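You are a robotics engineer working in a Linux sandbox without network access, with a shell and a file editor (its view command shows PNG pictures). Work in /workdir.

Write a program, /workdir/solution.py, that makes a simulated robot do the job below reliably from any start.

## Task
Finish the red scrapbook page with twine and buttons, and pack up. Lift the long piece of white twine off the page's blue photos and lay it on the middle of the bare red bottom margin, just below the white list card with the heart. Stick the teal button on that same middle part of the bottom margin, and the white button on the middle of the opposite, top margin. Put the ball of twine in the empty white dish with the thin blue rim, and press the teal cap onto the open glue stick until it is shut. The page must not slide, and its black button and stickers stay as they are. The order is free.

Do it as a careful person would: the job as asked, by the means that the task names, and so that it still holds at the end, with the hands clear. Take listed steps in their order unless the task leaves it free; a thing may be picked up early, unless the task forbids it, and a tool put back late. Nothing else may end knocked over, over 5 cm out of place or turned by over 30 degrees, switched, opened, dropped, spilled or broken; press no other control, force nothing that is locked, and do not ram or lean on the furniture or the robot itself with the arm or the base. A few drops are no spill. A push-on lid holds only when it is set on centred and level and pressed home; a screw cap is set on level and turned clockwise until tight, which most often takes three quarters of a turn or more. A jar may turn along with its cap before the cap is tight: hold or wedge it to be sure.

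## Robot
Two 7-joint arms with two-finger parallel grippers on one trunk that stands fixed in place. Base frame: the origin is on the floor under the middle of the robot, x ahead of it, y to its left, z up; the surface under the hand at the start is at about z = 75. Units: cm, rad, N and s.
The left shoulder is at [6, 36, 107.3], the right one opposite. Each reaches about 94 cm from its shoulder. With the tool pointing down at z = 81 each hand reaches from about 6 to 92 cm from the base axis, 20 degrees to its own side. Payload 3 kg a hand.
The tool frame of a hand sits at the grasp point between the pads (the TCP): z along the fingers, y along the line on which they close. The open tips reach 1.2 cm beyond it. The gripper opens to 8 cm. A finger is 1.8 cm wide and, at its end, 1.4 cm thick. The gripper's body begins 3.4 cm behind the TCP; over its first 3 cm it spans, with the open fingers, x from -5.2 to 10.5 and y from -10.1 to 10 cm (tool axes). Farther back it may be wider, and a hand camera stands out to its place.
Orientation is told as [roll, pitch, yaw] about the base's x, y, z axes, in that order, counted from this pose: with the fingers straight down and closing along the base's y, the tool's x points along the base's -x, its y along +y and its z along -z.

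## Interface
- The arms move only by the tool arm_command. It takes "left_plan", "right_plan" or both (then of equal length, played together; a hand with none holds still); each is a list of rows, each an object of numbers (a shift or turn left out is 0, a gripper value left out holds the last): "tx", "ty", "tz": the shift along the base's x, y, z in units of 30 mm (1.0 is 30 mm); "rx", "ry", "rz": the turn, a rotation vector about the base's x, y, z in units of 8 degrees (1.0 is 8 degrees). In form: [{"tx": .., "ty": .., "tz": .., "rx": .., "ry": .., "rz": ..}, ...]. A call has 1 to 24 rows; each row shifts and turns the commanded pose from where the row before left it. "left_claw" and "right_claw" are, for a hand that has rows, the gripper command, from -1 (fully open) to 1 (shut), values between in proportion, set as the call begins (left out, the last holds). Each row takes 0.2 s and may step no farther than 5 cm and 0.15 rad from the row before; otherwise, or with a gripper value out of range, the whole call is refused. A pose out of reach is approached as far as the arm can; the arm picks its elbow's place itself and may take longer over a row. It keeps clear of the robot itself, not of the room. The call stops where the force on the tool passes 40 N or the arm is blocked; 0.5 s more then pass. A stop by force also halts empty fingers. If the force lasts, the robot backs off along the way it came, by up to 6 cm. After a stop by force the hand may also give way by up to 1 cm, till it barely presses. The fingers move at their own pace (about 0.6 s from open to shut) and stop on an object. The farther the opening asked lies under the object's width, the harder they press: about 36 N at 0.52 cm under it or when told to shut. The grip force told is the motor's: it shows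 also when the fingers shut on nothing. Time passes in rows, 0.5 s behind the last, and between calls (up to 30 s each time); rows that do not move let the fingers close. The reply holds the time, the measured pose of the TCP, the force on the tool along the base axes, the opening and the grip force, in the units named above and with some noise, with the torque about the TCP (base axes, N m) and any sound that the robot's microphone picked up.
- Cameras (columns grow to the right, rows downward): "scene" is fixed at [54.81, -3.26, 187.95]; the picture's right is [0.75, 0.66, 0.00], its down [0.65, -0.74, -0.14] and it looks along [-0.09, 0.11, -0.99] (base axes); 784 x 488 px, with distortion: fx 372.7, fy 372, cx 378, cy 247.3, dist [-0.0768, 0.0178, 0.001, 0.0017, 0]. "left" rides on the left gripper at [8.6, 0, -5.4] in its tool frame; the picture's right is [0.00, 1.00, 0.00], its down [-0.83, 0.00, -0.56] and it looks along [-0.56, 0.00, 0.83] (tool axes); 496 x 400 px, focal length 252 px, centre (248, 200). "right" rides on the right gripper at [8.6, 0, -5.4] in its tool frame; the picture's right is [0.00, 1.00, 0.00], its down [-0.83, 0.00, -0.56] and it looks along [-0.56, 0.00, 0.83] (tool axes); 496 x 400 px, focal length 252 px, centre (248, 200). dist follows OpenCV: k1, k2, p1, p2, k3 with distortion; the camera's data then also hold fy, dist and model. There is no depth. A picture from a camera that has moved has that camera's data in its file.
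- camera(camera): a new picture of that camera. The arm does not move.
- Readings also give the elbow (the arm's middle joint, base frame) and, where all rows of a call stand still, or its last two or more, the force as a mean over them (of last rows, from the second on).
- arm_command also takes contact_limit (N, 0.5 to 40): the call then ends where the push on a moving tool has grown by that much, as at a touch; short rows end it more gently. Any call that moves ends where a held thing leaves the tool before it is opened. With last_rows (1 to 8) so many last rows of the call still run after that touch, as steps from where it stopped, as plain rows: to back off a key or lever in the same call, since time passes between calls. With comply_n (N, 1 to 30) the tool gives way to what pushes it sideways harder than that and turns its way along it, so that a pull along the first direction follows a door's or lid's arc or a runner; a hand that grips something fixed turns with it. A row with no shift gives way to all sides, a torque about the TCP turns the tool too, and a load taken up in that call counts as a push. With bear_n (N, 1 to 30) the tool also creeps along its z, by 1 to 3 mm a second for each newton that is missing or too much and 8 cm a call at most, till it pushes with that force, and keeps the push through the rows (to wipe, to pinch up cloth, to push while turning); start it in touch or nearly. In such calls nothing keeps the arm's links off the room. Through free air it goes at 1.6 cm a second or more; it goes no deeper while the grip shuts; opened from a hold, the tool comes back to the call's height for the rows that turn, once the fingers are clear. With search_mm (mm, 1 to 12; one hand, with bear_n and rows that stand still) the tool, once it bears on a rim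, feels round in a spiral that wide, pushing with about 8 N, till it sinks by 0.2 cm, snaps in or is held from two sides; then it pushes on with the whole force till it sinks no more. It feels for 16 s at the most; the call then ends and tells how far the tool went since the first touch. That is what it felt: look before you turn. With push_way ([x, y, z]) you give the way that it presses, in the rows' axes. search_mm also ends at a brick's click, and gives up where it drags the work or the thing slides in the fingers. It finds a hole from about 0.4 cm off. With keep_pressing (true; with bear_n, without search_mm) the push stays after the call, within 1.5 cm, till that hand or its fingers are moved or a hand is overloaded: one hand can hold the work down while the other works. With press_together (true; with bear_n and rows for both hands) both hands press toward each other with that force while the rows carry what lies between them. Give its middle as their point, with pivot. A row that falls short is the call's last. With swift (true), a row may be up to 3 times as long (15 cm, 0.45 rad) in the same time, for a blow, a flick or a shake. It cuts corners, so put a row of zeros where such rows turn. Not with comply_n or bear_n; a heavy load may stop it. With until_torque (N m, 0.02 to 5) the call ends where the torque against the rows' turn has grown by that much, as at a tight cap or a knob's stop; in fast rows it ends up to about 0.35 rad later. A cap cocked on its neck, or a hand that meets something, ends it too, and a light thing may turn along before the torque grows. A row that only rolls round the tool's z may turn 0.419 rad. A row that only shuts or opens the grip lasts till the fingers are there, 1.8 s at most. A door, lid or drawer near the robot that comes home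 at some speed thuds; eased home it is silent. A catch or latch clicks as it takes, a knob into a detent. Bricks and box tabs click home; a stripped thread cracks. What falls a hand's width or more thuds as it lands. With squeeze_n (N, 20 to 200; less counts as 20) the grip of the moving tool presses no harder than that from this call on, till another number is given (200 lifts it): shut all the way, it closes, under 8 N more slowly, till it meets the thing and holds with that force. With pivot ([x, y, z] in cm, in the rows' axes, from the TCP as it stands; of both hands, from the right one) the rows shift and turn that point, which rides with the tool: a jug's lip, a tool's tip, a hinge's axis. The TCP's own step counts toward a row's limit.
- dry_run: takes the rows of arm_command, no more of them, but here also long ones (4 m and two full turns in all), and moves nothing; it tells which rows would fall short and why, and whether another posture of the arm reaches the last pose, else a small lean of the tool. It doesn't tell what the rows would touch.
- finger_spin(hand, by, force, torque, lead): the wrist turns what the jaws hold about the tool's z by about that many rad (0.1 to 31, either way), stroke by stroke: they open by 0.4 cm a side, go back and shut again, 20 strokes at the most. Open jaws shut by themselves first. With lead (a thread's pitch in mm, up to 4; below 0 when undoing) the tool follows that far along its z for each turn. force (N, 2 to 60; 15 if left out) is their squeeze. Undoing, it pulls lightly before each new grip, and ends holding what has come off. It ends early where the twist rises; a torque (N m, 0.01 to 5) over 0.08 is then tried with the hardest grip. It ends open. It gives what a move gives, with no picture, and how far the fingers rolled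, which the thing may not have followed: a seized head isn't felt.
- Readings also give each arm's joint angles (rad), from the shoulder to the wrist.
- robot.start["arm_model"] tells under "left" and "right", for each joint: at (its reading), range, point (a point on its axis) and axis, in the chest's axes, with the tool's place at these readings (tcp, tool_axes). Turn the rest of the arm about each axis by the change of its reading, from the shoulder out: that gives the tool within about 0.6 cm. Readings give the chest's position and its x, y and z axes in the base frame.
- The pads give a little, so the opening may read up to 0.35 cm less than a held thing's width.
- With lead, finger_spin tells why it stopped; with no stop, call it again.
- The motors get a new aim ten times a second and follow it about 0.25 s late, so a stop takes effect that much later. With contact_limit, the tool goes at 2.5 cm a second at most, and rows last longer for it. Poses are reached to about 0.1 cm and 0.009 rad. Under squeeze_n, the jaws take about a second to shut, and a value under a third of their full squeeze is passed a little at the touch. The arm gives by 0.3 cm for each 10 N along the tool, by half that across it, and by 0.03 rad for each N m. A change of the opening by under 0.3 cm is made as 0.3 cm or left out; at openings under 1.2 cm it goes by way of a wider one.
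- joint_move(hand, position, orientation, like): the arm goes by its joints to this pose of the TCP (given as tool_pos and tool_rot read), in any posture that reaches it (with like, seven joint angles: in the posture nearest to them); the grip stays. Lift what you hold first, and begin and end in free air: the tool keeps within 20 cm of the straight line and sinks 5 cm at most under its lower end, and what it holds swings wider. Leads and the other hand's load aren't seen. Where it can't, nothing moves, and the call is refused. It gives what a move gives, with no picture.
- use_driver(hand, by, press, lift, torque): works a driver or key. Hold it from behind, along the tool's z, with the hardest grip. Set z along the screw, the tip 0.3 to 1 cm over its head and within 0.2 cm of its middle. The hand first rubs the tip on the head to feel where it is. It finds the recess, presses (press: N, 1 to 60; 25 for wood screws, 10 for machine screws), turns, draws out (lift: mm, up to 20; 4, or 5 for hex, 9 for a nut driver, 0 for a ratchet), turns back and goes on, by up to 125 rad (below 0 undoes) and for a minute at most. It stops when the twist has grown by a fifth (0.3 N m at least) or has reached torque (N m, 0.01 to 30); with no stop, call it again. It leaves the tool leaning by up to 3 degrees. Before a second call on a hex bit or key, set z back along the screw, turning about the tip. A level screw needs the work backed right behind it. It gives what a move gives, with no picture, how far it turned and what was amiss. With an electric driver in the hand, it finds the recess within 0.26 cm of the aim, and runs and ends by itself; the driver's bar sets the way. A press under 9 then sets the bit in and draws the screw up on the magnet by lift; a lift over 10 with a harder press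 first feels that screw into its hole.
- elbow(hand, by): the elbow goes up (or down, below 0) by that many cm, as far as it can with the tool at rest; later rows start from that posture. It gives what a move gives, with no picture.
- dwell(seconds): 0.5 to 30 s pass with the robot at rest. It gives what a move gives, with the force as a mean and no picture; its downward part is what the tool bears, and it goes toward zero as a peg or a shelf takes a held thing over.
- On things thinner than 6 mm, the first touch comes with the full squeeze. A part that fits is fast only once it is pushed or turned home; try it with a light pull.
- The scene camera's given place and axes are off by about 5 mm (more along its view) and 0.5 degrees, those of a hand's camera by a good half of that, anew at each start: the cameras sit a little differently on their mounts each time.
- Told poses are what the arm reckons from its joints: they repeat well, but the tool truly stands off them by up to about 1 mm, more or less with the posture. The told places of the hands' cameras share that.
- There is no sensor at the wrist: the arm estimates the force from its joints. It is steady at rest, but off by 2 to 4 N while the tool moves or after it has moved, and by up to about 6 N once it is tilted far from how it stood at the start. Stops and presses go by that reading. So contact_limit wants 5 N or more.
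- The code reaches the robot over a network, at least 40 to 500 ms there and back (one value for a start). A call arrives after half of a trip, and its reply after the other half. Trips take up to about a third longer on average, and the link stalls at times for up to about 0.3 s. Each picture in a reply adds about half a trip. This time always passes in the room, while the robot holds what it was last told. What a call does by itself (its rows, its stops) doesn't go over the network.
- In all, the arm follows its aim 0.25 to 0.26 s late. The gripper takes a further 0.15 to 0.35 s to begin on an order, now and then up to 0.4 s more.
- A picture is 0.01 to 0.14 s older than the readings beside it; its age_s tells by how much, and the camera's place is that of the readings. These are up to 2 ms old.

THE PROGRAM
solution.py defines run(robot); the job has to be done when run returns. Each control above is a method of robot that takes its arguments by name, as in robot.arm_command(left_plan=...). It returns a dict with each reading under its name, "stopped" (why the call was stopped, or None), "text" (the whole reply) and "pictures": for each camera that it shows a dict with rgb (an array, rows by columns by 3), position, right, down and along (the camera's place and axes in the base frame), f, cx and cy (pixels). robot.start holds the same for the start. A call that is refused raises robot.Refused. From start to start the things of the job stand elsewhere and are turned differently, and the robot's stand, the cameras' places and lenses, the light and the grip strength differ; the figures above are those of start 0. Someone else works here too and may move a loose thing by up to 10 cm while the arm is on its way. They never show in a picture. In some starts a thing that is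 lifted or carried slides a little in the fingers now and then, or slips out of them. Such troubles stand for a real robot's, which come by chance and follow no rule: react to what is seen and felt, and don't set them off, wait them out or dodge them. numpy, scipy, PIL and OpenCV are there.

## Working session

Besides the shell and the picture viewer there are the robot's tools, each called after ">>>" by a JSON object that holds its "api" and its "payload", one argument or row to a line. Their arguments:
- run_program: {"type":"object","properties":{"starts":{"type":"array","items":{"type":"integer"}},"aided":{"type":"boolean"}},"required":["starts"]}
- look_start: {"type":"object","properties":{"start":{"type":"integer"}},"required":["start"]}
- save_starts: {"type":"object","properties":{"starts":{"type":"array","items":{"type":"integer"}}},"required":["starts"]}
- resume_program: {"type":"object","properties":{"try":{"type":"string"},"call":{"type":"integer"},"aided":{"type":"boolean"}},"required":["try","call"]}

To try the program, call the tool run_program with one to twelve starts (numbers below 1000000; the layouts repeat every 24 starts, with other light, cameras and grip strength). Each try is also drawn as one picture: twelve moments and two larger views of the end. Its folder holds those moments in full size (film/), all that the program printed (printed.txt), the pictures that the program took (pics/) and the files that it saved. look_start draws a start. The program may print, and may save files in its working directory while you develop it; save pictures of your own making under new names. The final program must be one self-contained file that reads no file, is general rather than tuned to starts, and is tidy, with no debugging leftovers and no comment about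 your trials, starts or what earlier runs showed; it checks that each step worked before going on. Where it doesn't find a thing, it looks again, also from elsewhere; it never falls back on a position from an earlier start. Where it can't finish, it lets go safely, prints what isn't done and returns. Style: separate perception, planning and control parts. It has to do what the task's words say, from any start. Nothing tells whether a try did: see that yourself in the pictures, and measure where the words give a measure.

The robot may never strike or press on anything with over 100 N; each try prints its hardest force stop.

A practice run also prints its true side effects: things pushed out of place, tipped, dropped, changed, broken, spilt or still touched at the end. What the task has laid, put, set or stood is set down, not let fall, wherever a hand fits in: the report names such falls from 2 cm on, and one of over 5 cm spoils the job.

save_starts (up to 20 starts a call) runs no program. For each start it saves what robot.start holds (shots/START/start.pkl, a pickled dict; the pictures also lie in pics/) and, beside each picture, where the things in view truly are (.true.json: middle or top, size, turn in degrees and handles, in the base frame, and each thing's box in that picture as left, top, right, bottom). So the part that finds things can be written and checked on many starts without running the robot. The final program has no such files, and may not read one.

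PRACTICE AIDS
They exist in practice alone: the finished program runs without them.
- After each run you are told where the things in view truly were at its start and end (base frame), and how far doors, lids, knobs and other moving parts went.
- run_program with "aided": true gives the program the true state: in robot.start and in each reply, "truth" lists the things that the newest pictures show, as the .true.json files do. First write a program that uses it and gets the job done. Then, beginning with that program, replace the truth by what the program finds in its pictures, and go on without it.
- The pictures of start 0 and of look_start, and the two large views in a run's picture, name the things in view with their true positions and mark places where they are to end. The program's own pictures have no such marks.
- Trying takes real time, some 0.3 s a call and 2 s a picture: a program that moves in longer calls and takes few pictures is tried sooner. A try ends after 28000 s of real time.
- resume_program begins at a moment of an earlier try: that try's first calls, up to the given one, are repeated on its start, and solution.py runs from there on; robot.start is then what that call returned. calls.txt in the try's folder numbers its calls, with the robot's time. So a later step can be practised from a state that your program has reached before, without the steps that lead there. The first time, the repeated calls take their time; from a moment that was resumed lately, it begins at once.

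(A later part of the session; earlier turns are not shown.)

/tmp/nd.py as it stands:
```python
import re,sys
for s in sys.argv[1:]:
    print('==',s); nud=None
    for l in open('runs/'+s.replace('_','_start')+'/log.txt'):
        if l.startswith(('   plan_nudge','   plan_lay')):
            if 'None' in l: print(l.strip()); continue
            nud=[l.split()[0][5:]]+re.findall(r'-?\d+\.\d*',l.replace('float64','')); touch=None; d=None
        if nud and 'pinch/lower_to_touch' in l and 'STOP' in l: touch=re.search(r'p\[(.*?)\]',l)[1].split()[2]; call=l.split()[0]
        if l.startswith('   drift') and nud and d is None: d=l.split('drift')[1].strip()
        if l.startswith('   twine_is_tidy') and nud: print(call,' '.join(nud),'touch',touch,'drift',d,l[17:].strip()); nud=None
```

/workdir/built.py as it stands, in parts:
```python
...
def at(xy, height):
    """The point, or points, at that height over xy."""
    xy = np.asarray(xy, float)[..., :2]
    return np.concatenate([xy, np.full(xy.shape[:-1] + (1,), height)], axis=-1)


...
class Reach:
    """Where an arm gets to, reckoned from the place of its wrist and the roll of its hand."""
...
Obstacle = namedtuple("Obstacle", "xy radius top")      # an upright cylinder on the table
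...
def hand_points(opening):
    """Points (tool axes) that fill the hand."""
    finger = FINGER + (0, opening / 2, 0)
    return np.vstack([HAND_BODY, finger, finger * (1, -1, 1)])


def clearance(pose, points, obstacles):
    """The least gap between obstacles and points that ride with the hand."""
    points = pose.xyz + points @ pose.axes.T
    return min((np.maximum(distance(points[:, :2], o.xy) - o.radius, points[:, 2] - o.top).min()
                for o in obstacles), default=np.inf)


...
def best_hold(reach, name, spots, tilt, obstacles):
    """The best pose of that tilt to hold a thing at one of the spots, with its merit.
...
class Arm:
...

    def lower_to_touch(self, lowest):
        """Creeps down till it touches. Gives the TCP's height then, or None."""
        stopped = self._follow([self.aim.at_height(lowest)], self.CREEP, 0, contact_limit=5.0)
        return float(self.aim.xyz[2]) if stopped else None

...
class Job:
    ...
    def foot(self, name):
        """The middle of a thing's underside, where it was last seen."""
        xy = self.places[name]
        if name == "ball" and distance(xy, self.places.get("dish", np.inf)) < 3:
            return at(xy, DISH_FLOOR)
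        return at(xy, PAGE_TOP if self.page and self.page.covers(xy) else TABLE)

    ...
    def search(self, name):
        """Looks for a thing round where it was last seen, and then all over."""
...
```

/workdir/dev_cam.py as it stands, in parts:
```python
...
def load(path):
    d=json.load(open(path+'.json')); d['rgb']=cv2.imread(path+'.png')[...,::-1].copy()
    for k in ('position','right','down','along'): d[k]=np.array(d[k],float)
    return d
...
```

```bash
cd /workdir
python dev_charts.py $(for s in $(seq 108 119); do echo 024_$s:0; done) | cut -c1-100; python /tmp/nd.py 024_{108..119}
```

```text
024_108 4 variant (((0.0, -9), (0.5, 3.7), (0.6, 4.4)), -0.7)
024_109 15 variant (((-0.3, -9), (0.2, 3.2), (0.63, 3.9)), -0.75)
024_110 4 variant (((-0.3, -9), (0.2, 3.2), (0.63, 3.9)), -0.75)
024_111 5 variant (((0.3, -9), (0.8, 3.2), (0.7, 3.9)), -0.72)
024_112 4 variant (((0.0, -9), (0.5, 3.7), (0.6, 4.4)), -0.7)
024_113 5 variant (((0.0, -9), (0.5, 3.0), (0.6, 4.0)), -0.62)
024_114 3 variant (((0.0, -9), (0.5, 3.0), (0.6, 4.0)), -0.62)
024_115 19 variant (((0.3, -9), (0.8, 3.2), (0.7, 3.9)), -0.72)
024_116 5 variant (((-0.3, -9), (0.2, 3.2), (0.63, 3.9)), -0.75)
024_117 3 variant (((0.0, -9), (0.5, 3.7), (0.6, 4.4)), -0.7)
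024_118 3 variant (((0.0, -9), (0.5, 3.0), (0.6, 4.0)), -0.62)
024_119 3 variant (((0.3, -9), (0.8, 3.2), (0.7, 3.9)), -0.72)
== 024_108
135 lay -5.17 -6.68 1.95 0.6 4.4 -0.8 touch 76.6 drift [-0.02  0.01] False share 0.71 mid [-0.01  0.73]
150 nudge -0. 2.67 -0.6 1. 0.25 touch 76.22 drift [ 0.12 -0.03] True share 0.85 mid [-0.19  1.73]
== 024_109
84 lay -5.23 -6.76 1.98 0.63 3.9 -0.85 touch 76.65 drift [ 0.02 -0.01] False share 0.62 mid [-0.33  0.39]
98 nudge -1.67 -0.83 0.2 1.4 0.5 touch 76.27 drift [0.   0.01] False share 0.72 mid [-0.64  1.56]
110 nudge -0.7 0.97 2.2 2.2 0.0 touch 76.26 drift [0.03 0.02] False share 0.67 mid [0.16 3.61]
134 lay -13.09 3.01 0.67 0.63 -3.9 0.65 touch 76.29 drift [0.08 0.03] False share 0.54 mid [1.27 1.42]
148 nudge 0.59 4.05 -3. -1.4 -0.25 touch 76.45 drift [-0.02  0.02] False share 0.53 mid [1.38 1.43]
159 nudge 0.56 3.97 -3. -1. 0.0 touch 76.42 drift [0.03 0.08] False share 0.55 mid [1.27 1.33]
184 lay -14.83 7.73 0.71 0.63 3.9 -0.85 touch 76.29 drift [-0.07  0.09] False share 0.62 mid [-0.95 -1.5 ]
199 nudge -1.93 -4.92 0.2 3. -0.5 touch 76.29 drift [-0.02 -0.02] False share 0.81 mid [-0.04  0.28]
212 nudge -1.56 -2.7 0.6 -0.2 0.5 touch 76.29 drift [-0.03  0.  ] True share 0.85 mid [0.31 0.21]
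== 024_110
109 lay -5.3 -6.82 1.95 0.63 3.9 -0.84 touch 76.64 drift [ 0.01 -0.01] False share 0.86 mid [-0.68  0.81]
123 nudge -0.59 2.08 1. 1. -0.25 touch 76.26 drift [-0.02  0.03] False share 0.77 mid [0.34 1.58]
plan_nudge None
== 024_111
87 lay -5.18 -6.75 1.99 0.7 3.9 -0.82 touch 76.65 drift [-0.06 -0.03] False share 0.72 mid [0.33 0.74]
101 nudge 0.26 2.2 -0.6 1. 0.0 touch 76.27 drift [0.01 0.02] False share 0.44 mid [-0.21  1.74]
112 nudge -1.85 0.51 0.2 -0.2 0.5 touch 76.27 drift [-0.02  0.01] False share 0.67 mid [0.12 1.8 ]
== 024_112
194 lay -5.28 -6.63 1.92 0.6 4.4 -0.8 touch 76.68 drift [ 0.01 -0.01] False share 0.78 mid [-0.12  1.54]
209 nudge -0.46 3.34 -0.6 -0.2 0.25 touch 76.27 drift [-0.02  0.02] True share 0.88 mid [-0.36  1.29]
== 024_113
82 lay -5.31 -6.91 1.96 0.6 4. -0.71 touch 76.71 drift [-0.03 -0.03] False share 0.68 mid [0.24 0.07]
97 nudge 0.15 0.97 -0.6 1.8 -0.0 touch 76.26 drift [0.   0.02] False share 0.61 mid [-0.09  1.3 ]
108 nudge 0.74 -0.46 -1.4 -0.2 0.0 touch 76.27 drift [0.01 0.02] False share 0.73 mid [-0.8   0.98]
plan_nudge None
== 024_114
156 lay -5.19 -6.88 2.0 0.6 4. -0.71 touch 76.66 drift [0.08 0.08] True share 0.83 mid [-0.75  1.13]
== 024_115
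85 lay -5.22 -6.75 1.96 0.7 3.9 -0.81 touch 76.62 drift [0.03 0.03] False share 0.68 mid [-1.55  0.47]
100 nudge -0.7 1.27 1.4 1. -0.5 touch 76.26 drift [ 0.12 -0.02] False share 0.68 mid [0.01 1.37]
111 nudge -1.81 -1.14 0.2 -0.2 0.5 touch 76.25 drift [0.05 0.02] True share 0.85 mid [0.03 1.13]
232 lay -12.45 3.37 0.84 0.7 3.9 -0.81 touch 76.27 drift [ 0.06 -0.07] False share 0.67 mid [-1.35  2.87]
248 nudge -6.44 4.16 3. -2.2 0.5 touch 76.22 drift [-0.02  0.01] False share 0.67 mid [-1.26  3.06]
259 nudge -0.73 4.19 3. 1. -0.5 touch 76.27 drift [0.03 0.04] False share 0.66 mid [0.61 3.87]
283 lay -12.35 5.64 2.36 0.7 3.9 2.33 touch 76.38 drift [0.06 0.02] False share 0.64 mid [0.4  3.25]
298 nudge -0.09 4.56 -0.2 -2.2 0.0 touch 76.23 drift [0.03 0.07] False share 0.59 mid [-0.16  2.76]
310 nudge -2.07 3.4 0.6 -1.8 -0.5 touch 76.27 drift [0.02 0.02] False share 0.55 mid [-0.55  2.52]
plan_lay None
plan_lay None
== 024_116
82 lay -5.27 -6.8 1.96 0.63 3.9 -0.85 touch 76.63 drift [-0.02  0.02] False share 0.78 mid [-1.32  0.9 ]
96 nudge -0.7 1.27 1.4 1. -0.5 touch 76.26 drift [ 0.02 -0.01] False share 0.61 mid [-0.54  0.93]
107 nudge -4.72 -4.94 3. -0.6 0.0 touch 76.24 drift [-0.03  0.01] True share 0.81 mid [0.05 0.6 ]
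== 024_117
81 lay -5.35 -6.71 1.97 0.6 4.4 -0.79 touch 76.64 drift [0.07 0.08] True share 0.94 mid [-0.81  0.82]
== 024_118
109 lay -5.29 -6.64 1.99 0.6 4. -0.72 touch 76.7 drift [-0.07 -0.04] True share 0.89 mid [-0.58 -0.05]
== 024_119
83 lay -5.32 -6.69 1.94 0.7 3.9 -0.81 touch 76.66 drift [-0.01  0.02] True share 0.95 mid [-0.36  0.82]
```

View /workdir/view/a.png

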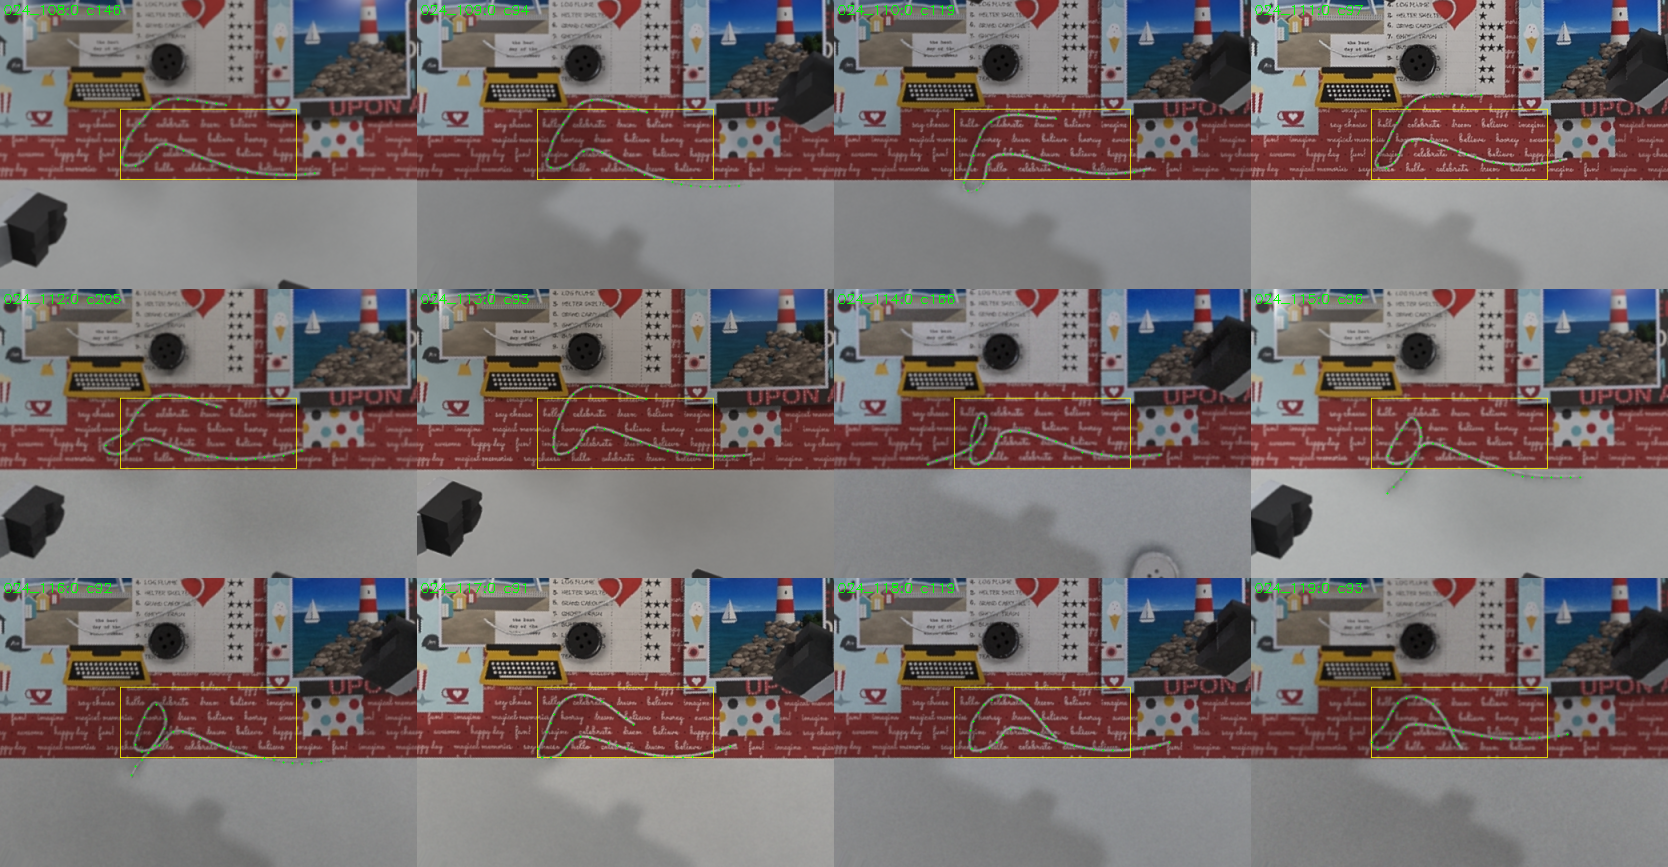

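```bash
cd /workdir && for s in 117 114 108 109 110 111 113 116 118 119; do echo "== $s"; grep -E "drift|stick_button/press|stick_button/back_off|stick_button/lower_to_touch.*STOP" runs/024_start$s/log.txt | sed -E 's/ STOP.*//; s/\{.*\} //; s/ w[0-9].*//; s/.*(press|back_off|lower_to_touch) arm/\1/; s/ t[0-9.]+//' | tail -n +3 | tr -s ' ' | tr '\n' ';' | sed 's/lower_to_touch/\n T/g; s/back_off[^;]*;//g'; echo; done | cut -c1-220
```

```text
== 117
 drift [0.01 0.01]; drift [ 0.01 -0.01]; drift [-0.01 0. ];
 T r24 p[57.05 -1.58 76.81] F[0.4 0.4 0.6];press r8 p[57.1 -1.54 76.79] F[-1.8 -0.4 10.2];
 T r24 p[82.62 -5.39 77.06] F[-0.2 1.6 0.6];press r8 p[82.69 -5.35 77. ] F[-1.6 1. 9.6]; drift [0.16 0.1 ]; drift [-0.01 0. ]; drift [ 0.01 -0.02];
== 114
 drift [ 0.01 -0.01]; drift [ 0.02 -0.02]; drift [0.01 0.02];
 T r24 p[57.41 3.63 76.82] F[0.4 1.6 0.2];press r8 p[57.49 3.72 76.8 ] F[0. 0.9 9.3];
 T r24 p[82.75 -0.11 77.09] F[0.6 0.5 2.3];press r8 p[82.79 -0.1 77.04] F[-0.8 -0.7 10.3]; drift [0.12 0.07]; drift [ 0.01 -0.01]; drift [-0.03 0.01];
== 108
 drift [ 0.02 -0.01]; drift [ 0.12 -0.03]; drift [0.01 0. ]; drift [-0.01 0.03]; drift [ 0.01 -0.01];
 T r24 p[57.16 8.99 76.76] F[-0.8 -0.2 0.2];press r8 p[57.2 9.03 76.75] F[-3.3 -1.1 9.3];
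 T l24 p[82.47 4.31 77.13] F[-1.6 -0.2 0.9];press l8 p[82.5 4.28 77.06] F[-3.7 0.2 10.3]; drift [0.12 0.07]; drift [ 0. -0.01]; drift [ 0.02 -0.02];
== 109
 drift [0. 0.01]; drift [0. 0.01]; drift [ 0. -0.01]; drift [0.03 0.02]; drift [-0.01 -0.01]; drift [ 0.06 -0.04]; drift [-0.01 -0.01]; drift [-0.01 -0.02]; drift [0.01 0.01]; drift [0.08 0.03]; drift [-0.01 0.01]; drift
 T r24 p[61.63 -0.78 76.83] F[-0.9 0.9 1.3];press r8 p[61.68 -0.75 76.82] F[-1.8 0.8 10. ];
 T r24 p[87.49 -5.31 77.11] F[-1.7 -1. 2.7];press r8 p[87.53 -5.31 77.07] F[-1.9 0.4 9.9]; drift [0.13 0.02]; drift [0. 0.]; drift [ 0.02 -0.01];
== 110
 drift [-0.01 0.01]; drift [-0.02 0.03]; drift [0.01 0. ]; drift [ 0.02 -0.01]; drift [-0.01 0. ];
 T r24 p[57.59 3.36 76.8 ] F[ 0.9 -0.6 1.5];press r8 p[57.64 3.4 76.8 ] F[-1.4 -1.1 8.9];
 T l24 p[82.58 -0.23 77.08] F[-1.5 0.6 0.9];press l8 p[82.59 -0.27 77.04] F[-3.6 0.9 10.4]; drift [0.03 0.08]; drift [0.01 0.02]; drift [ 0.02 -0.01];
== 111
 drift [ 0.01 -0.01]; drift [0.01 0.02]; drift [-0.01 -0.01]; drift [-0.02 0.01]; drift [ 0.01 -0.01]; drift [-0.01 0.02]; drift [0.01 0.01];
 T r24 p[57.44 6.51 76.79] F[-0.5 -0.1 1.9];press r8 p[57.47 6.55 76.78] F[-2.2 -0.6 9.8];
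 T r24 p[82.79 -0.39 77.06] F[-0.2 -0.3 0.6];press r8 p[82.86 -0.37 77.03] F[-1.7 -2. 9.2]; drift [0.07 0.07]; drift [-0.01 0. ]; drift [-0.02 -0.01];
== 113
 drift [0.01 0.01]; drift [0. 0.02]; drift [0. 0.]; drift [0.01 0.02]; drift [-0.01 -0.01]; drift [0.03 0. ]; drift [-0.01 0. ];
 T r24 p[56.9 8.75 76.81] F[ 0.7 -0.9 2. ];press r8 p[56.96 8.81 76.8 ] F[-1.1 -2.2 10.7];
 T l24 p[82.66 4.65 77.21] F[-0.5 -1.5 1.8];press l8 p[82.71 4.66 77.12] F[-1.4 -1.6 10.5]; drift [0.1 0.08]; drift [ 0. -0.01]; drift [ 0.01 -0.02];
== 116
 drift [ 0.01 -0.01]; drift [ 0.02 -0.01]; drift [-0.01 0. ]; drift [-0.03 0.01]; drift [-0.01 -0.01]; drift [0.02 0. ]; drift [-0.01 0. ];
 T r24 p[57.06 -0.99 76.81] F[0.1 0.9 0.3];press r8 p[57.19 -0.91 76.79] F[-0.6 0.5 8.8];
 T r24 p[82.68 -5.66 77.06] F[ 1.2 -2.2 1.8];press r8 p[82.75 -5.64 77.01] F[-1.7 -3.3 10.3]; drift [0.13 0.12]; drift [ 0. -0.02]; drift [ 0.01 -0.02];
== 118
 drift [ 0. -0.01]; drift [-0.02 0.03]; drift [ 0.01 -0.01];
 T r24 p[56.96 3.61 76.87] F[ 0.1 -0.9 0.8];press r8 p[56.99 3.63 76.86] F[-0.3 -1.3 10.2];
 T r24 p[82.73 -0.47 77.14] F[ 2.6 -1. 4.5];press r8 p[82.74 -0.47 77.11] F[ 2.7 -1.8 9.3]; drift [0.04 0.03]; drift [ 0.01 -0.01]; drift [ 0.01 -0.01];
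== 119
 drift [ 0.01 -0.01]; drift [-0.01 -0.01]; drift [0.01 0.01];
 T l24 p[58. 4.36 76.87] F[-1.1 0. -0.7];press l8 p[58.04 4.34 76.86] F[-5. 0.7 9.7];
 T r24 p[82.79 -0.35 77.09] F[0. 1.3 0.8];press r8 p[82.9 -0.32 77.04] F[-2.9 -0.6 10.1]; drift [ 0.03 -0.12]; drift [0. 0.01]; drift [-0.03 -0.02];
```

```bash
cd /workdir && python dev_log.py 024_112 0 200 'shut_stick|stick_is|find_held|find stick|put_back|withdraw|find cap' | grep -vE "set_down|let_go|carry|descend|grip|withdraw|dry r|go_to_rest" | cut -c1-150 | sed -E 's/ t[0-9.]+//; s/array//g' | head -120
```

```text
53 look_down_on/travel r16 p[40.25 -8.7 87.91] F[-2.1 0.3 -0.2] w8.0
54 look_down_on/look cam r 
 find stick [ 32.74 -18.25] 0.86
56 choose_transfer/travel l24 p[41.97 -18.98 82.98] F[-1. -0.2 0.5] w7.98
57 choose_transfer/travel l1 p[41.99 -18.95 82.98] F[-1.1 -0.3 0.5] w7.98
58 choose_transfer/reaches dry l4 every row is in reach
60 approach/look cam l 
 find cap [ 42.04 -19.09] 0.92
61 approach/travel l3 p[42.08 -19.1 83.03] F[-2.4 -0.3 -1.7] w4.58
62 approach/look cam l 
 find cap [ 42.06 -19.07] 0.91
67 line_up_cap/look cam l cap[32.6,-18.0,86.1]
 find_held_cap (([-0.08, 0.07, -2.95]), ([ 32.73, -18.14, 87.38]))
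 find stick [ 32.77 -18.39] 0.92
68 line_up_cap/travel l3 p[32.91 -18.58 87.48] F[-0.4 -0.7 -1.5] w2.44
69 line_up_cap/look cam l cap[32.8,-18.4,86.3]
 find_held_cap (([-0.06, 0.09, -2.94]), ([ 32.92, -18.54, 87.5 ]))
 find stick [ 32.76 -18.38] 0.91
70 line_up_cap/travel l3 p[32.72 -18.52 87.47] F[-0.7 -0.5 -3.2] w2.44
71 line_up_cap/look cam l cap[32.6,-18.3,86.3]
 find_held_cap (([-0.09, 0.09, -2.94]), ([ 32.71, -18.48, 87.5 ]))
 find stick [ 32.74 -18.39] 0.91
72 line_up_cap/travel l3 p[32.87 -18.52 87.38] F[-1.2 -1.5 -3.5] w2.44
73 line_up_cap/look cam l cap[32.8,-18.3,86.2]
 find_held_cap (([-0.06, 0.09, -2.94]), ([ 32.9 , -18.45, 87.38]))
 find stick [ 32.76 -18.38] 0.91
74 shut_stick/lower_to_touch l24 {cl5.0} p[32.91 -18.51 85.75] F[-1.4 -1.8 -0.5] w2.44
75 shut_stick/lower_to_touch l24 {cl5.0} p[32.93 -18.53 85.37] F[-2.2 -1.3 -1.] w2.44 TOUCH10
76 shut_stick/press l8 {'bear_n': 15.0, 'search_mm': 2.0} p[33.14 -18.56 85.34] F[-3.4 -0.1 5.9] w2.44
87 look_down_on/travel r16 p[40.42 -8.8 87.9] F[-1.1 -0.3 -0.2] w8.0
88 look_down_on/look cam r stick[32.8,-18.3,79.1] cap[42.0,-18.9,76.7]
 find stick [ 32.86 -18.28] 0.86
90 choose_transfer/travel l24 p[42.12 -19.12 82.96] F[-0.5 -0.4 -0.7] w5.64
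91 choose_transfer/travel l1 p[42.12 -19.11 82.96] F[-0.4 -0.3 -0.6] w5.64
92 choose_transfer/reaches dry l4 every row is in reach
94 approach/look cam l 
 find cap [ 42.01 -18.98] 0.92
95 approach/travel l3 p[42.02 -18.96 82.97] F[-0.6 -0.7 -0.6] w4.64
96 approach/look cam l 
 find cap [ 42.03 -19. ] 0.92
101 line_up_cap/look cam l cap[32.9,-18.3,86.1]
 find_held_cap (([ 0. , -0.05, -3. ]), ([ 32.91, -18.28, 87.42]))
 find stick [ 32.89 -18.43] 0.92
102 line_up_cap/travel l3 p[32.88 -18.34 87.43] F[0.6 0.2 -1.5] w2.42
103 line_up_cap/look cam l 
 find_held_cap (([ 0.02, -0.05, -3. ]), ([ 32.89, -18.26, 87.42]))
 find stick [ 32.88 -18.42] 0.92
104 line_up_cap/travel l3 p[32.78 -18.51 87.52] F[0.7 -0.9 -3.3] w2.42
105 line_up_cap/look cam l cap[32.8,-18.5,86.2]
 find_held_cap (([ 0.02, -0.05, -3. ]), ([ 32.78, -18.47, 87.52]))
 find stick [ 32.9 -18.41] 0.92
106 line_up_cap/travel l3 p[32.86 -18.45 87.52] F[0.7 -0.1 -2.7] w2.42
107 line_up_cap/look cam l cap[32.9,-18.4,86.2]
 find_held_cap (([ 0.02, -0.05, -3. ]), ([ 32.89, -18.39, 87.51]))
 find stick [ 32.89 -18.42] 0.92
108 shut_stick/lower_to_touch l24 {cl5.0} p[32.92 -18.41 85.84] F[-1.5 -0.7 -0.5] w2.42
109 shut_stick/lower_to_touch l24 {cl5.0} p[32.95 -18.45 85.45] F[-1.4 0.1 0.8] w2.42 TOUCH10
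110 shut_stick/press l8 {'bear_n': 15.0, 'search_mm': 2.0} p[33.03 -18.37 85.38] F[-1.5 -0.8 5.9] w2.42
121 look_down_on/travel r16 p[40.49 -8.79 87.91] F[-1.2 -1.4 -1.] w8.0
122 look_down_on/look cam r stick[32.9,-18.3,79.1] cap[42.0,-19.0,76.7]
 find stick [ 32.91 -18.31] 0.85
124 choose_transfer/travel l24 p[42.15 -19.09 82.98] F[-0.5 -1. -0.7] w5.62
125 choose_transfer/travel l1 p[42.13 -19.12 82.99] F[-0.3 -1.2 -0.6] w5.62
126 choose_transfer/reaches dry l4 every row is in reach
128 approach/look cam l 
 find cap [ 42.07 -19.04] 0.91
129 approach/travel l3 p[42.06 -19.03 83.03] F[-0.8 -1.5 -1.4] w4.62
130 approach/look cam l 
 find cap [ 42.09 -19.05] 0.92
135 line_up_cap/look cam l cap[32.8,-18.2,86.2]
 find_held_cap (([-0.02, 0.06, -2.89]), ([ 32.85, -18.28, 87.4 ]))
 find stick [ 32.92 -18.43] 0.91
136 line_up_cap/travel l3 p[33.1 -18.48 87.39] F[-1.6 0.2 -1.1] w2.44
137 line_up_cap/look cam l cap[33.1,-18.3,86.2]
 find_held_cap (([-0.02, 0.06, -2.89]), ([ 33.08, -18.42, 87.41]))
 find stick [ 32.92 -18.42] 0.91
138 line_up_cap/travel l3 p[32.8 -18.67 87.39] F[-2.9 0.7 -1.] w2.44
139 line_up_cap/look cam l cap[32.8,-18.5,86.2]
 find_held_cap (([-0.02, 0.06, -2.89]), ([ 32.83, -18.62, 87.4 ]))
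 find stick [ 32.94 -18.41] 0.91
140 line_up_cap/travel l3 p[32.9 -18.39 87.37] F[-1.3 -0.8 -3.6] w2.44
141 line_up_cap/look cam l cap[32.9,-18.2,86.2]
 find_held_cap (([-0.02, 0.06, -2.89]), ([ 32.91, -18.33, 87.38]))
 find stick [ 32.92 -18.41] 0.93
142 line_up_cap/travel l3 p[33.02 -18.56 87.37] F[-0.8 -1.5 -3.1] w2.44
143 line_up_cap/look cam l cap[33.0,-18.4,86.2]
 find_held_cap (([-0.05, 0.06, -2.88]), ([ 33.04, -18.49, 87.38]))
 find stick [ 32.92 -18.4 ] 0.92
144 shut_stick/lower_to_touch l24 {cl5.0} p[33.08 -18.55 85.76] F[-1.7 -1.8 -0.5] w2.44
145 shut_stick/lower_to_touch l24 {cl5.0} p[33.05 -18.61 85.31] F[-1.5 -1.1 0.] w2.44 TOUCH11
146 shut_stick/press l8 {'bear_n': 15.0, 'search_mm': 2.0} p[33.2 -18.61 85.3] F[-2.9 -3.7 7.1] w2.44
157 look_down_on/travel r16 p[40.52 -8.8 87.88] F[-1.5 0.8 -1.1] w8.0
158 look_down_on/look cam r stick[33.0,-18.4,79.1] cap[42.1,-18.9,76.7]
 find stick [ 33.03 -18.37] 0.87
160 choose_transfer/travel l24 p[42.16 -19.02 82.93] F[-1.4 0.4 -1.] w5.64
161 choose_transfer/travel l1 p[42.18 -19. 82.95] F[-1.4 0.1 -0.8] w5.64
162 choose_transfer/reaches dry l4 every row is in reach
164 approach/look cam l 
 find cap [ 42.1 -18.99] 0.92
165 approach/travel l3 p[42.17 -19.01 83.01] F[-2.1 -1.1 -0.4] w4.64
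166 approach/look cam l 
 find cap [ 42.1 -18.97] 0.92
171 line_up_cap/look cam l cap[33.0,-18.4,86.3]
 find_held_cap (([ 0. , -0.05, -2.92]), ([ 33.03, -18.36, 87.49]))
 find stick [ 33.07 -18.51] 0.92
172 line_up_cap/travel l3 p[33.05 -18.48 87.44] F[-1. -0.9 -1.4] w2.44
173 line_up_cap/look cam l cap[33.1,-18.4,86.2]
 find_held_cap (([ 0. , -0.05, -2.92]), ([ 33.07, -18.41, 87.45]))
 find stick [ 33.07 -18.51] 0.93
174 shut_stick/lower_to_touch l24 {cl5.0} p[33.04 -18.39 85.71] F[-1.6 -1.3 -1.1] w2.44
175 shut_stick/lower_to_touch l24 {cl5.0} p[33.13 -18.48 84.3] F[-4. -0.9 -0.5] w2.44 TOUCH24
176 shut_stick/press l8 {'bear_n': 15.0} p[33.1 -18.63 84.16] F[-4. 1.8 14.5] w2.44 HEARD snap
177 shut_stick/back_off l3 p[33.12 -18.54 84.17] F[-3.1 -1.9 7.8] w2.44
```

```bash
cd /workdir && python dev_log.py 024_112 176 184 'Q|.' | cut -c1-170; python dev_log.py 024_118 0 200 'shut_stick/(press|lower)|find_held|find stick' | cut -c1-150 | sed -E 's/ t[0-9.]+//; s/array//g'; cat > /tmp/p112.py <<'E'
import sys; sys.path.insert(0,'/workdir')
import built as B, numpy as np, pickle
np.set_printoptions(precision=2,suppress=True,linewidth=200)
st=pickle.load(open('/workdir/shots/16/start.pkl','rb'))
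R={}
for s in('left','right'):
    m=st['arm_model'][s]; R[s]=B.Reach(np.add(st['chest position'],m['point'][0]),m['range'][-1])
ob=[B.Obstacle(np.array([32.7,-18.3]),1.3,83.2)]
for s in R:
  for tilt in (0,0.3):
    a=B.best_hold(R[s],'cap',[(B.at((42,-19),75),0,None)],tilt,ob); b=B.best_hold(R[s],'cap',[(B.at((32.7,-18.3),81.2),0,None)],tilt,[])
    print(s,tilt,a[0],a[1],B.clearance(a[1],B.hand_points(4.6),ob),b[0],b[1].yaw)
E
python /tmp/p112.py
```

```text
176 shut_stick/press l8 {'bear_n': 15.0} t403.5 p[33.1 -18.63 84.16] F[-4. 1.8 14.5] w2.44 q[0.4 -0.3 0.7] HEARD snap
177 shut_stick/back_off l3 t404.6 p[33.12 -18.54 84.17] F[-3.1 -1.9 7.8] w2.44 q[0.4 -0.3 0.7]
178 let_go/grip l1 {sq200, -0.15} t406.0 p[33.12 -18.52 84.17] F[-2.2 -1.3 -2.] w4.64 q[0.4 -0.3 0.7]
179 shut_stick/let_go l10 t408.6 p[33.01 -18.44 88.64] F[-1.7 -2. 0.2] w4.64 q[0.4 -0.3 0.7]
180 withdraw/grip l1 {sq200, -0.41} t409.6 p[33.01 -18.45 88.64] F[-1.5 -2. 0.1] w5.64 q[0.4 -0.3 0.7]
181 withdraw/back_off l4 t410.9 p[33.01 -18.44 89.96] F[-2. 0. -2.2] w5.64 q[0.4 -0.3 0.8]
182 go_to_rest/travel l24 t416.3 p[38.01 49.95 108.35] F[-1.5 0. -1.6] w5.64 q[-0.2 -0.1 1.1]
183 go_to_rest/travel l1 t417.1 p[38.03 49.93 108.35] F[-1.5 0. -1.6] w5.64 q[-0.2 -0.1 1.1]
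184 look_down_on/travel r24 t422.4 p[62.49 1.28 105.77] F[-2. 0.5 -1.] w8.0 q[0.2 -0.7 1.2]
 find stick [ 28.56 -20.87] 0.89
 find_held_cap (([ 0. , -0.02, -3.02]), ([ 28.57, -20.89, 87.33]))
 find stick [ 28.54 -20.88] 0.91
 find_held_cap (([ 0. , -0.03, -3.02]), ([ 28.56, -20.86, 87.51]))
 find stick [ 28.54 -20.9 ] 0.91
60 shut_stick/lower_to_touch r24 {cl5.0} p[28.55 -20.81 86.31] F[-1.2 1.6 -0.3] w2.43 TOUCH19
 find stick [ 28.57 -20.87] 0.91
 find_held_cap (([-0.03, -0.03, -3.02]), ([ 28.66, -20.91, 87.41]))
 find stick [ 28.56 -20.9 ] 0.91
 find_held_cap (([-0.05, -0.03, -3.02]), ([ 28.48, -20.83, 87.53]))
 find stick [ 28.53 -20.9 ] 0.93
 find_held_cap (([-0.05, -0.03, -3.02]), ([ 28.6 , -20.84, 87.53]))
 find stick [ 28.56 -20.88] 0.92
89 shut_stick/lower_to_touch r24 {cl5.0} p[28.57 -20.88 85.88] F[0.8 1.2 0.1] w2.43
90 shut_stick/lower_to_touch r24 {cl5.0} p[28.6 -20.82 84.37] F[0.6 0.8 2.1] w2.43 TOUCH24
91 shut_stick/press r8 {'bear_n': 15.0} p[28.69 -20.78 84.22] F[1.2 -1.8 13.7] w2.43 HEARD snap
left 0 2.848820061220085 Pose(xyz=array([ 42., -19.,  78.]), yaw=np.float64(-0.7296435438376755), tilt=0) 2.498636863704415 2.875 -1.114021715770164
left 0.3 2.875 Pose(xyz=array([ 42., -19.,  78.]), yaw=np.float64(-0.9914429316368251), tilt=0.3) 3.0532828964033962 2.875 -1.114021715770164
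right 0 2.2216286879904947 Pose(xyz=array([ 42., -19.,  78.]), yaw=np.float64(0.702858954300273), tilt=0) 2.2434085541977593 2.429024510169297 0.5853174649163897
right 0.3 2.8255263471608583 Pose(xyz=array([ 42., -19.,  78.]), yaw=np.float64(0.702858954300273), tilt=0.3) 3.34757349637377 2.875 0.5853174649163897
```

```bash
cd /workdir && cat > /tmp/caps.py <<'E'
import re,glob,numpy as np,sys
np.set_printoptions(precision=2,suppress=True,sign=' ',floatmode='fixed')
num=lambda s:np.array(re.findall(r'-?\d+\.\d*',s),float)
for f in sorted(glob.glob('runs/02[0-9]_*/log.txt'))if len(sys.argv)<2 else sorted(glob.glob(f'runs/{sys.argv[1]}*/log.txt')):
    out=None; p=None
    for l in open(f):
        m=re.search(r'arm ([lr]).* p\[(.*?)\]',l)
        if m: p=num(m[2]); side=m[1]
        if 'find_held_cap' in l and 'None' not in l: v=num(l); foot,tcp=v[:3],v[3:]; d=tcp-p; out=[]
        if 'find stick' in l and out is not None and len(num(l))>2: st=num(l)[:2]; m0=(tcp+foot)[:2]-st
        if re.search(r'(shut_stick|slide\w*)/lower_to_touch',l):
            miss=(p+d+foot)[:2]-st; out.append('z%.2f %s %.2f'%(p[2]+foot[2]-81.2,miss,np.linalg.norm(miss)))
            if 'STOP' in l: print(f[5:-8],side,'seen',m0,'|',' | '.join(out[:1]+out[1:][-1:]), 'CAUGHT' if p[2]+foot[2]-81.2>0.8 else ''); out=[]
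E
python /tmp/caps.py
```

```text
020_start73 r seen [-0.04  0.03] | z0.94 [-0.02  0.04] 0.04 | z0.14 [ 0.06  0.02] 0.06 
020_start75 r seen [ 0.04  0.02] | z0.87 [ 0.07  0.01] 0.07 | z0.16 [ 0.11  0.00] 0.11 
020_start77 r seen [ 0.03  0.00] | z0.90 [ 0.04  0.02] 0.04 | z0.06 [ 0.06  0.11] 0.13 
020_start80 r seen [-0.02  0.01] | z0.93 [-0.01  0.04] 0.04 | z0.12 [ 0.03  0.10] 0.10 
020_start83 r seen [ 0.02 -0.02] | z0.93 [ 0.07  0.00] 0.07 | z0.19 [ 0.12  0.03] 0.12 
020_start85 r seen [-0.02 -0.03] | z1.11 [ 0.00  0.01] 0.01 CAUGHT
020_start85 r seen [-0.06  0.05] | z1.15 [-0.09  0.04] 0.10 CAUGHT
020_start85 r seen [ 0.05 -0.01] | z0.96 [ 0.04  0.03] 0.05 | z0.11 [ 0.15  0.06] 0.16 
020_start90 r seen [ 0.04 -0.04] | z0.90 [ 0.02  0.02] 0.03 | z0.09 [ 0.05  0.05] 0.07 
023_start100 r seen [ 0.01 -0.05] | z1.63 [ 0.02 -0.04] 0.04 | z0.11 [ 0.01 -0.02] 0.02 
023_start101 r seen [ 0.04 -0.07] | z1.58 [ 0.01 -0.09] 0.09 | z0.07 [ 0.05 -0.07] 0.09 
023_start102 r seen [ 0.01  0.08] | z1.68 [ 0.01  0.07] 0.07 | z0.12 [ 0.02  0.08] 0.08 
023_start103 r seen [ 0.04 -0.03] | z1.62 [-0.01 -0.06] 0.06 | z0.17 [ 0.06 -0.05] 0.08 
023_start104 r seen [-0.02 -0.02] | z1.67 [ 0.02 -0.02] 0.03 | z0.14 [ 0.05  0.05] 0.07 
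023_start105 r seen [ 0.06 -0.02] | z1.63 [ 0.03  0.00] 0.03 | z0.07 [ 0.05  0.00] 0.05 
023_start106 r seen [ 0.06 -0.04] | z1.65 [ 0.11 -0.01] 0.11 | z0.06 [ 0.13  0.02] 0.13 
023_start107 r seen [-0.03 -0.01] | z1.58 [-0.01 -0.02] 0.02 | z0.04 [ 0.04  0.01] 0.04 
023_start96 r seen [-0.01  0.05] | z1.64 [-0.01 -0.02] 0.02 | z0.05 [ 0.03 -0.02] 0.04 
023_start97 r seen [ 0.06 -0.01] | z1.54 [ 0.08 -0.03] 0.09 | z1.27 [ 0.13 -0.05] 0.14 CAUGHT
023_start97 r seen [-0.08  0.06] | z1.72 [-0.04  0.05] 0.06 | z0.22 [ 0.02  0.02] 0.03 
023_start98 r seen [-0.05  0.05] | z1.68 [-0.04  0.08] 0.09 | z0.07 [ 0.00  0.12] 0.12 
023_start99 r seen [ 0.03  0.02] | z1.67 [ 0.00  0.05] 0.05 | z0.12 [ 0.10  0.08] 0.13 
024_start108 r seen [-0.05  0.00] | z1.53 [-0.08 -0.01] 0.08 | z0.03 [-0.02  0.03] 0.04 
024_start109 r seen [ 0.04 -0.00] | z1.61 [ 0.05 -0.01] 0.05 | z1.17 [ 0.10 -0.02] 0.10 CAUGHT
024_start110 r seen [ 0.06  0.00] | z1.66 [ 0.07  0.01] 0.07 | z-0.03 [ 0.09  0.04] 0.10 
024_start111 r seen [-0.06 -0.03] | z1.64 [-0.10  0.01] 0.10 | z0.10 [-0.08  0.02] 0.08 
024_start112 l seen [ 0.08  0.02] | z1.61 [ 0.12  0.03] 0.12 | z1.23 [ 0.14  0.01] 0.14 CAUGHT
024_start112 l seen [ 0.02 -0.02] | z1.64 [ 0.08  0.02] 0.08 | z1.25 [ 0.11 -0.02] 0.11 CAUGHT
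024_start112 l seen [ 0.07 -0.03] | z1.68 [ 0.13 -0.02] 0.13 | z1.23 [ 0.10 -0.08] 0.13 CAUGHT
024_start112 l seen [ 0.00  0.05] | z1.59 [-0.01  0.14] 0.14 | z0.18 [ 0.08  0.05] 0.09 
024_start113 r seen [-0.09 -0.02] | z1.63 [-0.18 -0.06] 0.19 | z1.14 [-0.11 -0.06] 0.13 CAUGHT
024_start114 r seen [ 0.01 -0.03] | z1.68 [-0.01  0.01] 0.01 | z0.13 [-0.01  0.03] 0.03 
024_start115 l seen [ 0.02 -0.07] | z1.68 [-0.06 -0.04] 0.07 | z0.09 [-0.01 -0.10] 0.10 
024_start116 r seen [ 0.06 -0.02] | z1.66 [ 0.11 -0.01] 0.11 | z0.13 [ 0.12 -0.01] 0.12 
024_start117 r seen [ 0.01  0.03] | z1.62 [ 0.02  0.05] 0.05 | z1.20 [ 0.04  0.06] 0.07 CAUGHT
024_start118 r seen [ 0.02  0.01] | z2.09 [-0.01  0.06] 0.06 CAUGHT
024_start118 r seen [-0.01  0.01] | z1.66 [-0.01 -0.02] 0.02 | z0.15 [ 0.02  0.04] 0.04 
024_start119 r seen [-0.03 -0.03] | z1.66 [-0.01 -0.01] 0.01 | z0.09 [ 0.04  0.01] 0.04 
```

```bash
cd /workdir && python dev_log.py 024_114 0 60 'ball|dish' | cut -c1-150 | tail -22; python dev_log.py 024_108 0 70 'ball|dish' | cut -c1-190 | grep -v "go_to_rest" | tail -42
```

```text
42 pack_ball/let_go l11 t96.6 p[42.9 49.38 85.93] F[-0.6 1. -1.6] w8.01
43 look_down_on/travel l7 t98.7 p[48.34 51.44 89.71] F[-2. 0.2 1.2] w8.01
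44 look_down_on/look cam l ball[43.0,49.4,79.1]
 find_dish [58.5 42.79] 1.00 [42.7 49.35] 1.00 [40.71 49.58] 0.66.
 find ball
45 look_down_on/travel l6 t100.9 p[47.68 51.19 82.12] F[-0.5 1.5 0.6] w8.01
46 look_down_on/look cam l 
 find dish
47 look_down_on/travel l6 t103.0 p[44.39 51.65 91.71] F[0.2 0.8 -0.6] w8.01
48 look_down_on/look cam l 
49 look_down_on/travel l7 t105.3 p[51.09 59.19 91.72] F[-0.7 1.1 -1.1] w8.01
50 look_down_on/look cam l 
51 look_down_on/travel l8 t107.7 p[51.77 43.33 91.69] F[-0.1 1.4 0.3] w8.01
52 look_down_on/look cam l 
53 survey/grip l1 {sq200, -1.0} t110.0 p[51.77 43.34 91.69] F[-0.2 1.3 0.4] w8.01
54 survey/travel l7 t112.0 p[44.26 46.8 95.73] F[-0.5 -0.4 -0.2] w8.01
55 search/survey cam l 
56 survey/travel l8 t114.5 p[60.29 46.18 95.71] F[-0.4 0. 0.6] w8.01
57 search/survey cam l 
58 survey/travel l12 t117.8 p[60.11 15.7 95.79] F[-1.1 1. 1.6] w8.01
59 search/survey cam l 
60 survey/travel l8 t120.2 p[43.67 14.87 95.72] F[0.6 0.5 1.2] w8.01
32 look_down_on/look cam l 
 find dish [28.52 46.67] 1.00
33 choose_transfer/travel l18 t71.3 p[36.9 11.79 85.08] F[1.7 -0.5 -0.1] w8.02
34 choose_transfer/reaches dry l7 every row is in reach
35 approach/grip l1 {sq200, -1.0} t72.1 p[36.91 11.79 85.09] F[1.6 -0.6 -0.1] w8.02
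36 approach/look cam l 
 find ball [36.52 11.98] 1.00
37 approach/travel l3 t73.4 p[36.79 11.75 85.06] F[2.1 -0.6 0.1] w8.02
38 approach/look cam l 
 find ball [36.54 11.96] 1.00
39 pick_up/descend l17 {cl8.0} t77.5 p[36.8 11.76 79.1] F[1.3 -0.1 0.5] w8.02
40 pick_up/grip l1 {sq20, 1.0} t79.4 p[36.8 11.76 79.1] F[1.5 -0.1 0.5] w6.23
41 pick_up/carry l8 t82.3 p[36.76 11.68 82.99] F[0.2 -0.3 -2.1] w6.16
42 pick_up/carry l24 t85.0 p[38.27 30.48 83.08] F[2.4 -0.6 2.] w2.55 STOP stopped in row 11 (left hand): the held thing left the tool; the commanded pose is now the measured one
46 look_down_on/travel l10 t94.6 p[33.97 49.22 89.77] F[0.5 1. 2.] w3.61
47 look_down_on/grip l1 {sq200, -1.0} t95.8 p[33.96 49.22 89.77] F[0.4 1. 1.9] w7.98
48 look_down_on/look cam l ball[40.1,28.2,78.4]
 find_dish [28.38 46.72] 1.00 [14.95 43.84] 0.70 [17.15 38.24] 0.68 [17.18 40.62] 0.68.
 find ball
49 look_down_on/travel l6 t97.8 p[33.36 48.96 82.09] F[1.4 0.6 -1.2] w7.98
50 look_down_on/look cam l 
 find dish [28.51 46.65] 1.00
51 choose_transfer/travel l12 t101.0 p[38.62 30.44 85.05] F[2.6 0.5 0.9] w7.98
52 choose_transfer/reaches dry l6 every row is in reach
53 approach/grip l1 {sq200, -1.0} t101.8 p[38.63 30.45 85.05] F[2.6 0.5 0.9] w7.98
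54 approach/look cam l 
 find ball
55 look_down_on/travel l7 t103.9 p[40.33 29.27 91.72] F[1.3 1.2 -0.7] w7.98
56 look_down_on/look cam l 
57 look_down_on/travel l7 t106.0 p[47.41 37.76 91.77] F[1.7 2.5 -0.4] w7.98
58 look_down_on/look cam l 
59 look_down_on/travel l8 t108.4 p[47.07 21.4 91.69] F[1.9 -0.8 0.1] w7.98
60 look_down_on/look cam l 
61 choose_transfer/travel l8 t112.2 p[41.63 30.11 85.07] F[1.1 -1. 0.3] w7.98
62 choose_transfer/reaches dry l6 every row is in reach
63 approach/grip l1 {sq200, -1.0} t113.1 p[41.64 30.11 85.08] F[1. -1. 0.1] w7.98
64 approach/look cam l 
 find ball [41.08 30.22] 1.00
65 approach/travel l3 t114.4 p[41.42 30.14 85.09] F[0.7 0.1 0.8] w7.98
66 approach/look cam l 
 find ball [41.06 30.24] 1.00
67 pick_up/descend l18 {cl8.0} t117.0 p[41.46 30.16 82.36] F[1.7 0. 0.8] w8.02 TOUCH9
```

```bash
cd /workdir && cat dev_show.py; python dev_show.py 024_114 44 --z 1.2 && cp view/a.png view/b.png && python dev_show.py 024_108 54 56 58 60 64 66 --c 3
```

```text
import sys,cv2,numpy as np,glob
from dev_pic import picfile
# dev_show.py run_start call call ... [--z zoom --c x0,y0,x1,y1]
a=sys.argv[1:]; z=1; crop=None; cols=3
if '--z' in a: i=a.index('--z'); z=float(a[i+1]); del a[i:i+2]
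if '--n' in a: i=a.index('--n'); cols=int(a[i+1]); del a[i:i+2]
if '--c' in a: i=a.index('--c'); crop=list(map(int,a[i+1].split(','))); del a[i:i+2]
ims=[]
for x in a:
    if '_' in x: d='runs/'+x.replace('_','_start'); continue
    im=cv2.imread(picfile(d,int(x)))
    if crop: im=im[crop[1]:crop[3],crop[0]:crop[2]]
    im=cv2.resize(im,None,fx=z,fy=z,interpolation=cv2.INTER_CUBIC); cv2.putText(im,d[5:].replace('start','')+':'+x,(3,14),0,0.45,(0,255,0),1); ims.append(im)
cols=min(cols,len(ims))
while len(ims)%cols: ims.append(ims[0]*0)
cv2.imwrite('view/a.png',np.vstack([np.hstack(ims[i:i+cols]) for i in range(0,len(ims),cols)]))Traceback (most recent call last):
  File "/workdir/dev_show.py", line 12, in <module>
    if crop: im=im[crop[1]:crop[3],crop[0]:crop[2]]
                   ~~~~^^^
IndexError: list index out of range
```

View /workdir/view/b.png

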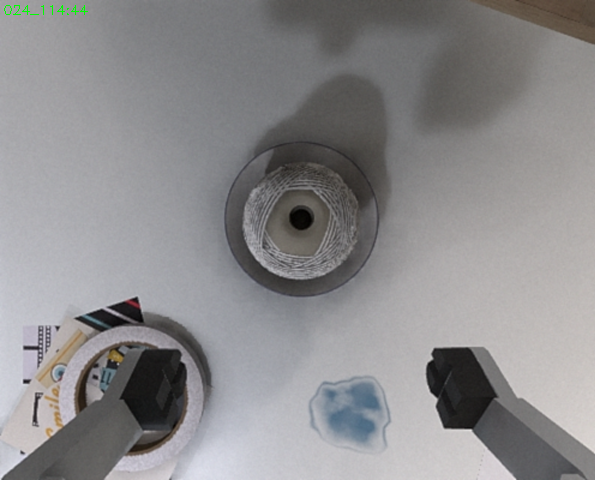

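View /workdir/view/a.png

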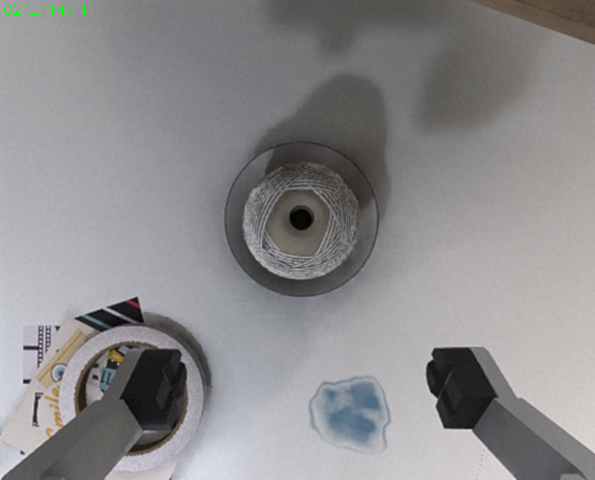

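```bash
cd /workdir && python dev_show.py 024_108 54 56 58 60 64 66 --n 3; python dev_log.py 024_110 0 80 'ball|dish' | cut -c1-190 | grep -E "STOP|cam.*ball|find ball|grip" 
```

```text
5 survey cam l twine[67.8,-3.0,75.5] white[26.9,-17.4,75.3] teal[25.2,2.6,75.3] ball[37.3,19.1,78.3] dish[43.9,51.7,76.2] stick[38.3,-18.4,79.1]
27 approach/grip l1 {sq200, -1.0} t67.2 p[37.73 18.93 85.09] F[-1.4 -0.5 -0.4] w8.01
 find ball [37.29 19.15] 1.00
 find ball [37.26 19.15] 1.00
32 pick_up/grip l1 {sq20, 1.0} t75.9 p[37.51 19.06 79.14] F[0.3 -0.3 0.] w6.09
34 pick_up/carry l21 t81.0 p[44.52 36.25 83.09] F[-1.8 0.7 0.] w2.37 STOP stopped in row 11 (left hand): the held thing left the tool; the commanded pose is now the measured one
39 look_down_on/grip l1 {sq200, -1.0} t92.8 p[49.56 54.01 89.68] F[-1.3 0.1 -2.4] w8.01
40 look_down_on/look cam l ball[43.6,31.5,78.3]
 find ball
45 approach/grip l1 {sq200, -1.0} t99.9 p[44.77 36.26 85.16] F[-2.4 0.6 -0.7] w8.01
 find ball
55 approach/grip l1 {sq200, -1.0} t113.5 p[43.94 31.56 85.13] F[-0.5 1.2 -3.] w8.01
 find ball [43.53 31.53] 1.00
 find ball [43.52 31.53] 1.00
60 pick_up/grip l1 {sq20, 1.0} t121.9 p[43.78 31.51 79.04] F[-1.2 0.6 -0.3] w6.03
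63 pack_ball/look cam l ball[43.9,51.8,82.4]
68 let_go/grip l1 {sq200, -1.0} t140.8 p[44.22 51.78 79.84] F[-2. 0.8 -1.3] w8.01
71 look_down_on/look cam l ball[44.0,51.7,79.1]
 find ball [44.18 51.73] 1.00
```

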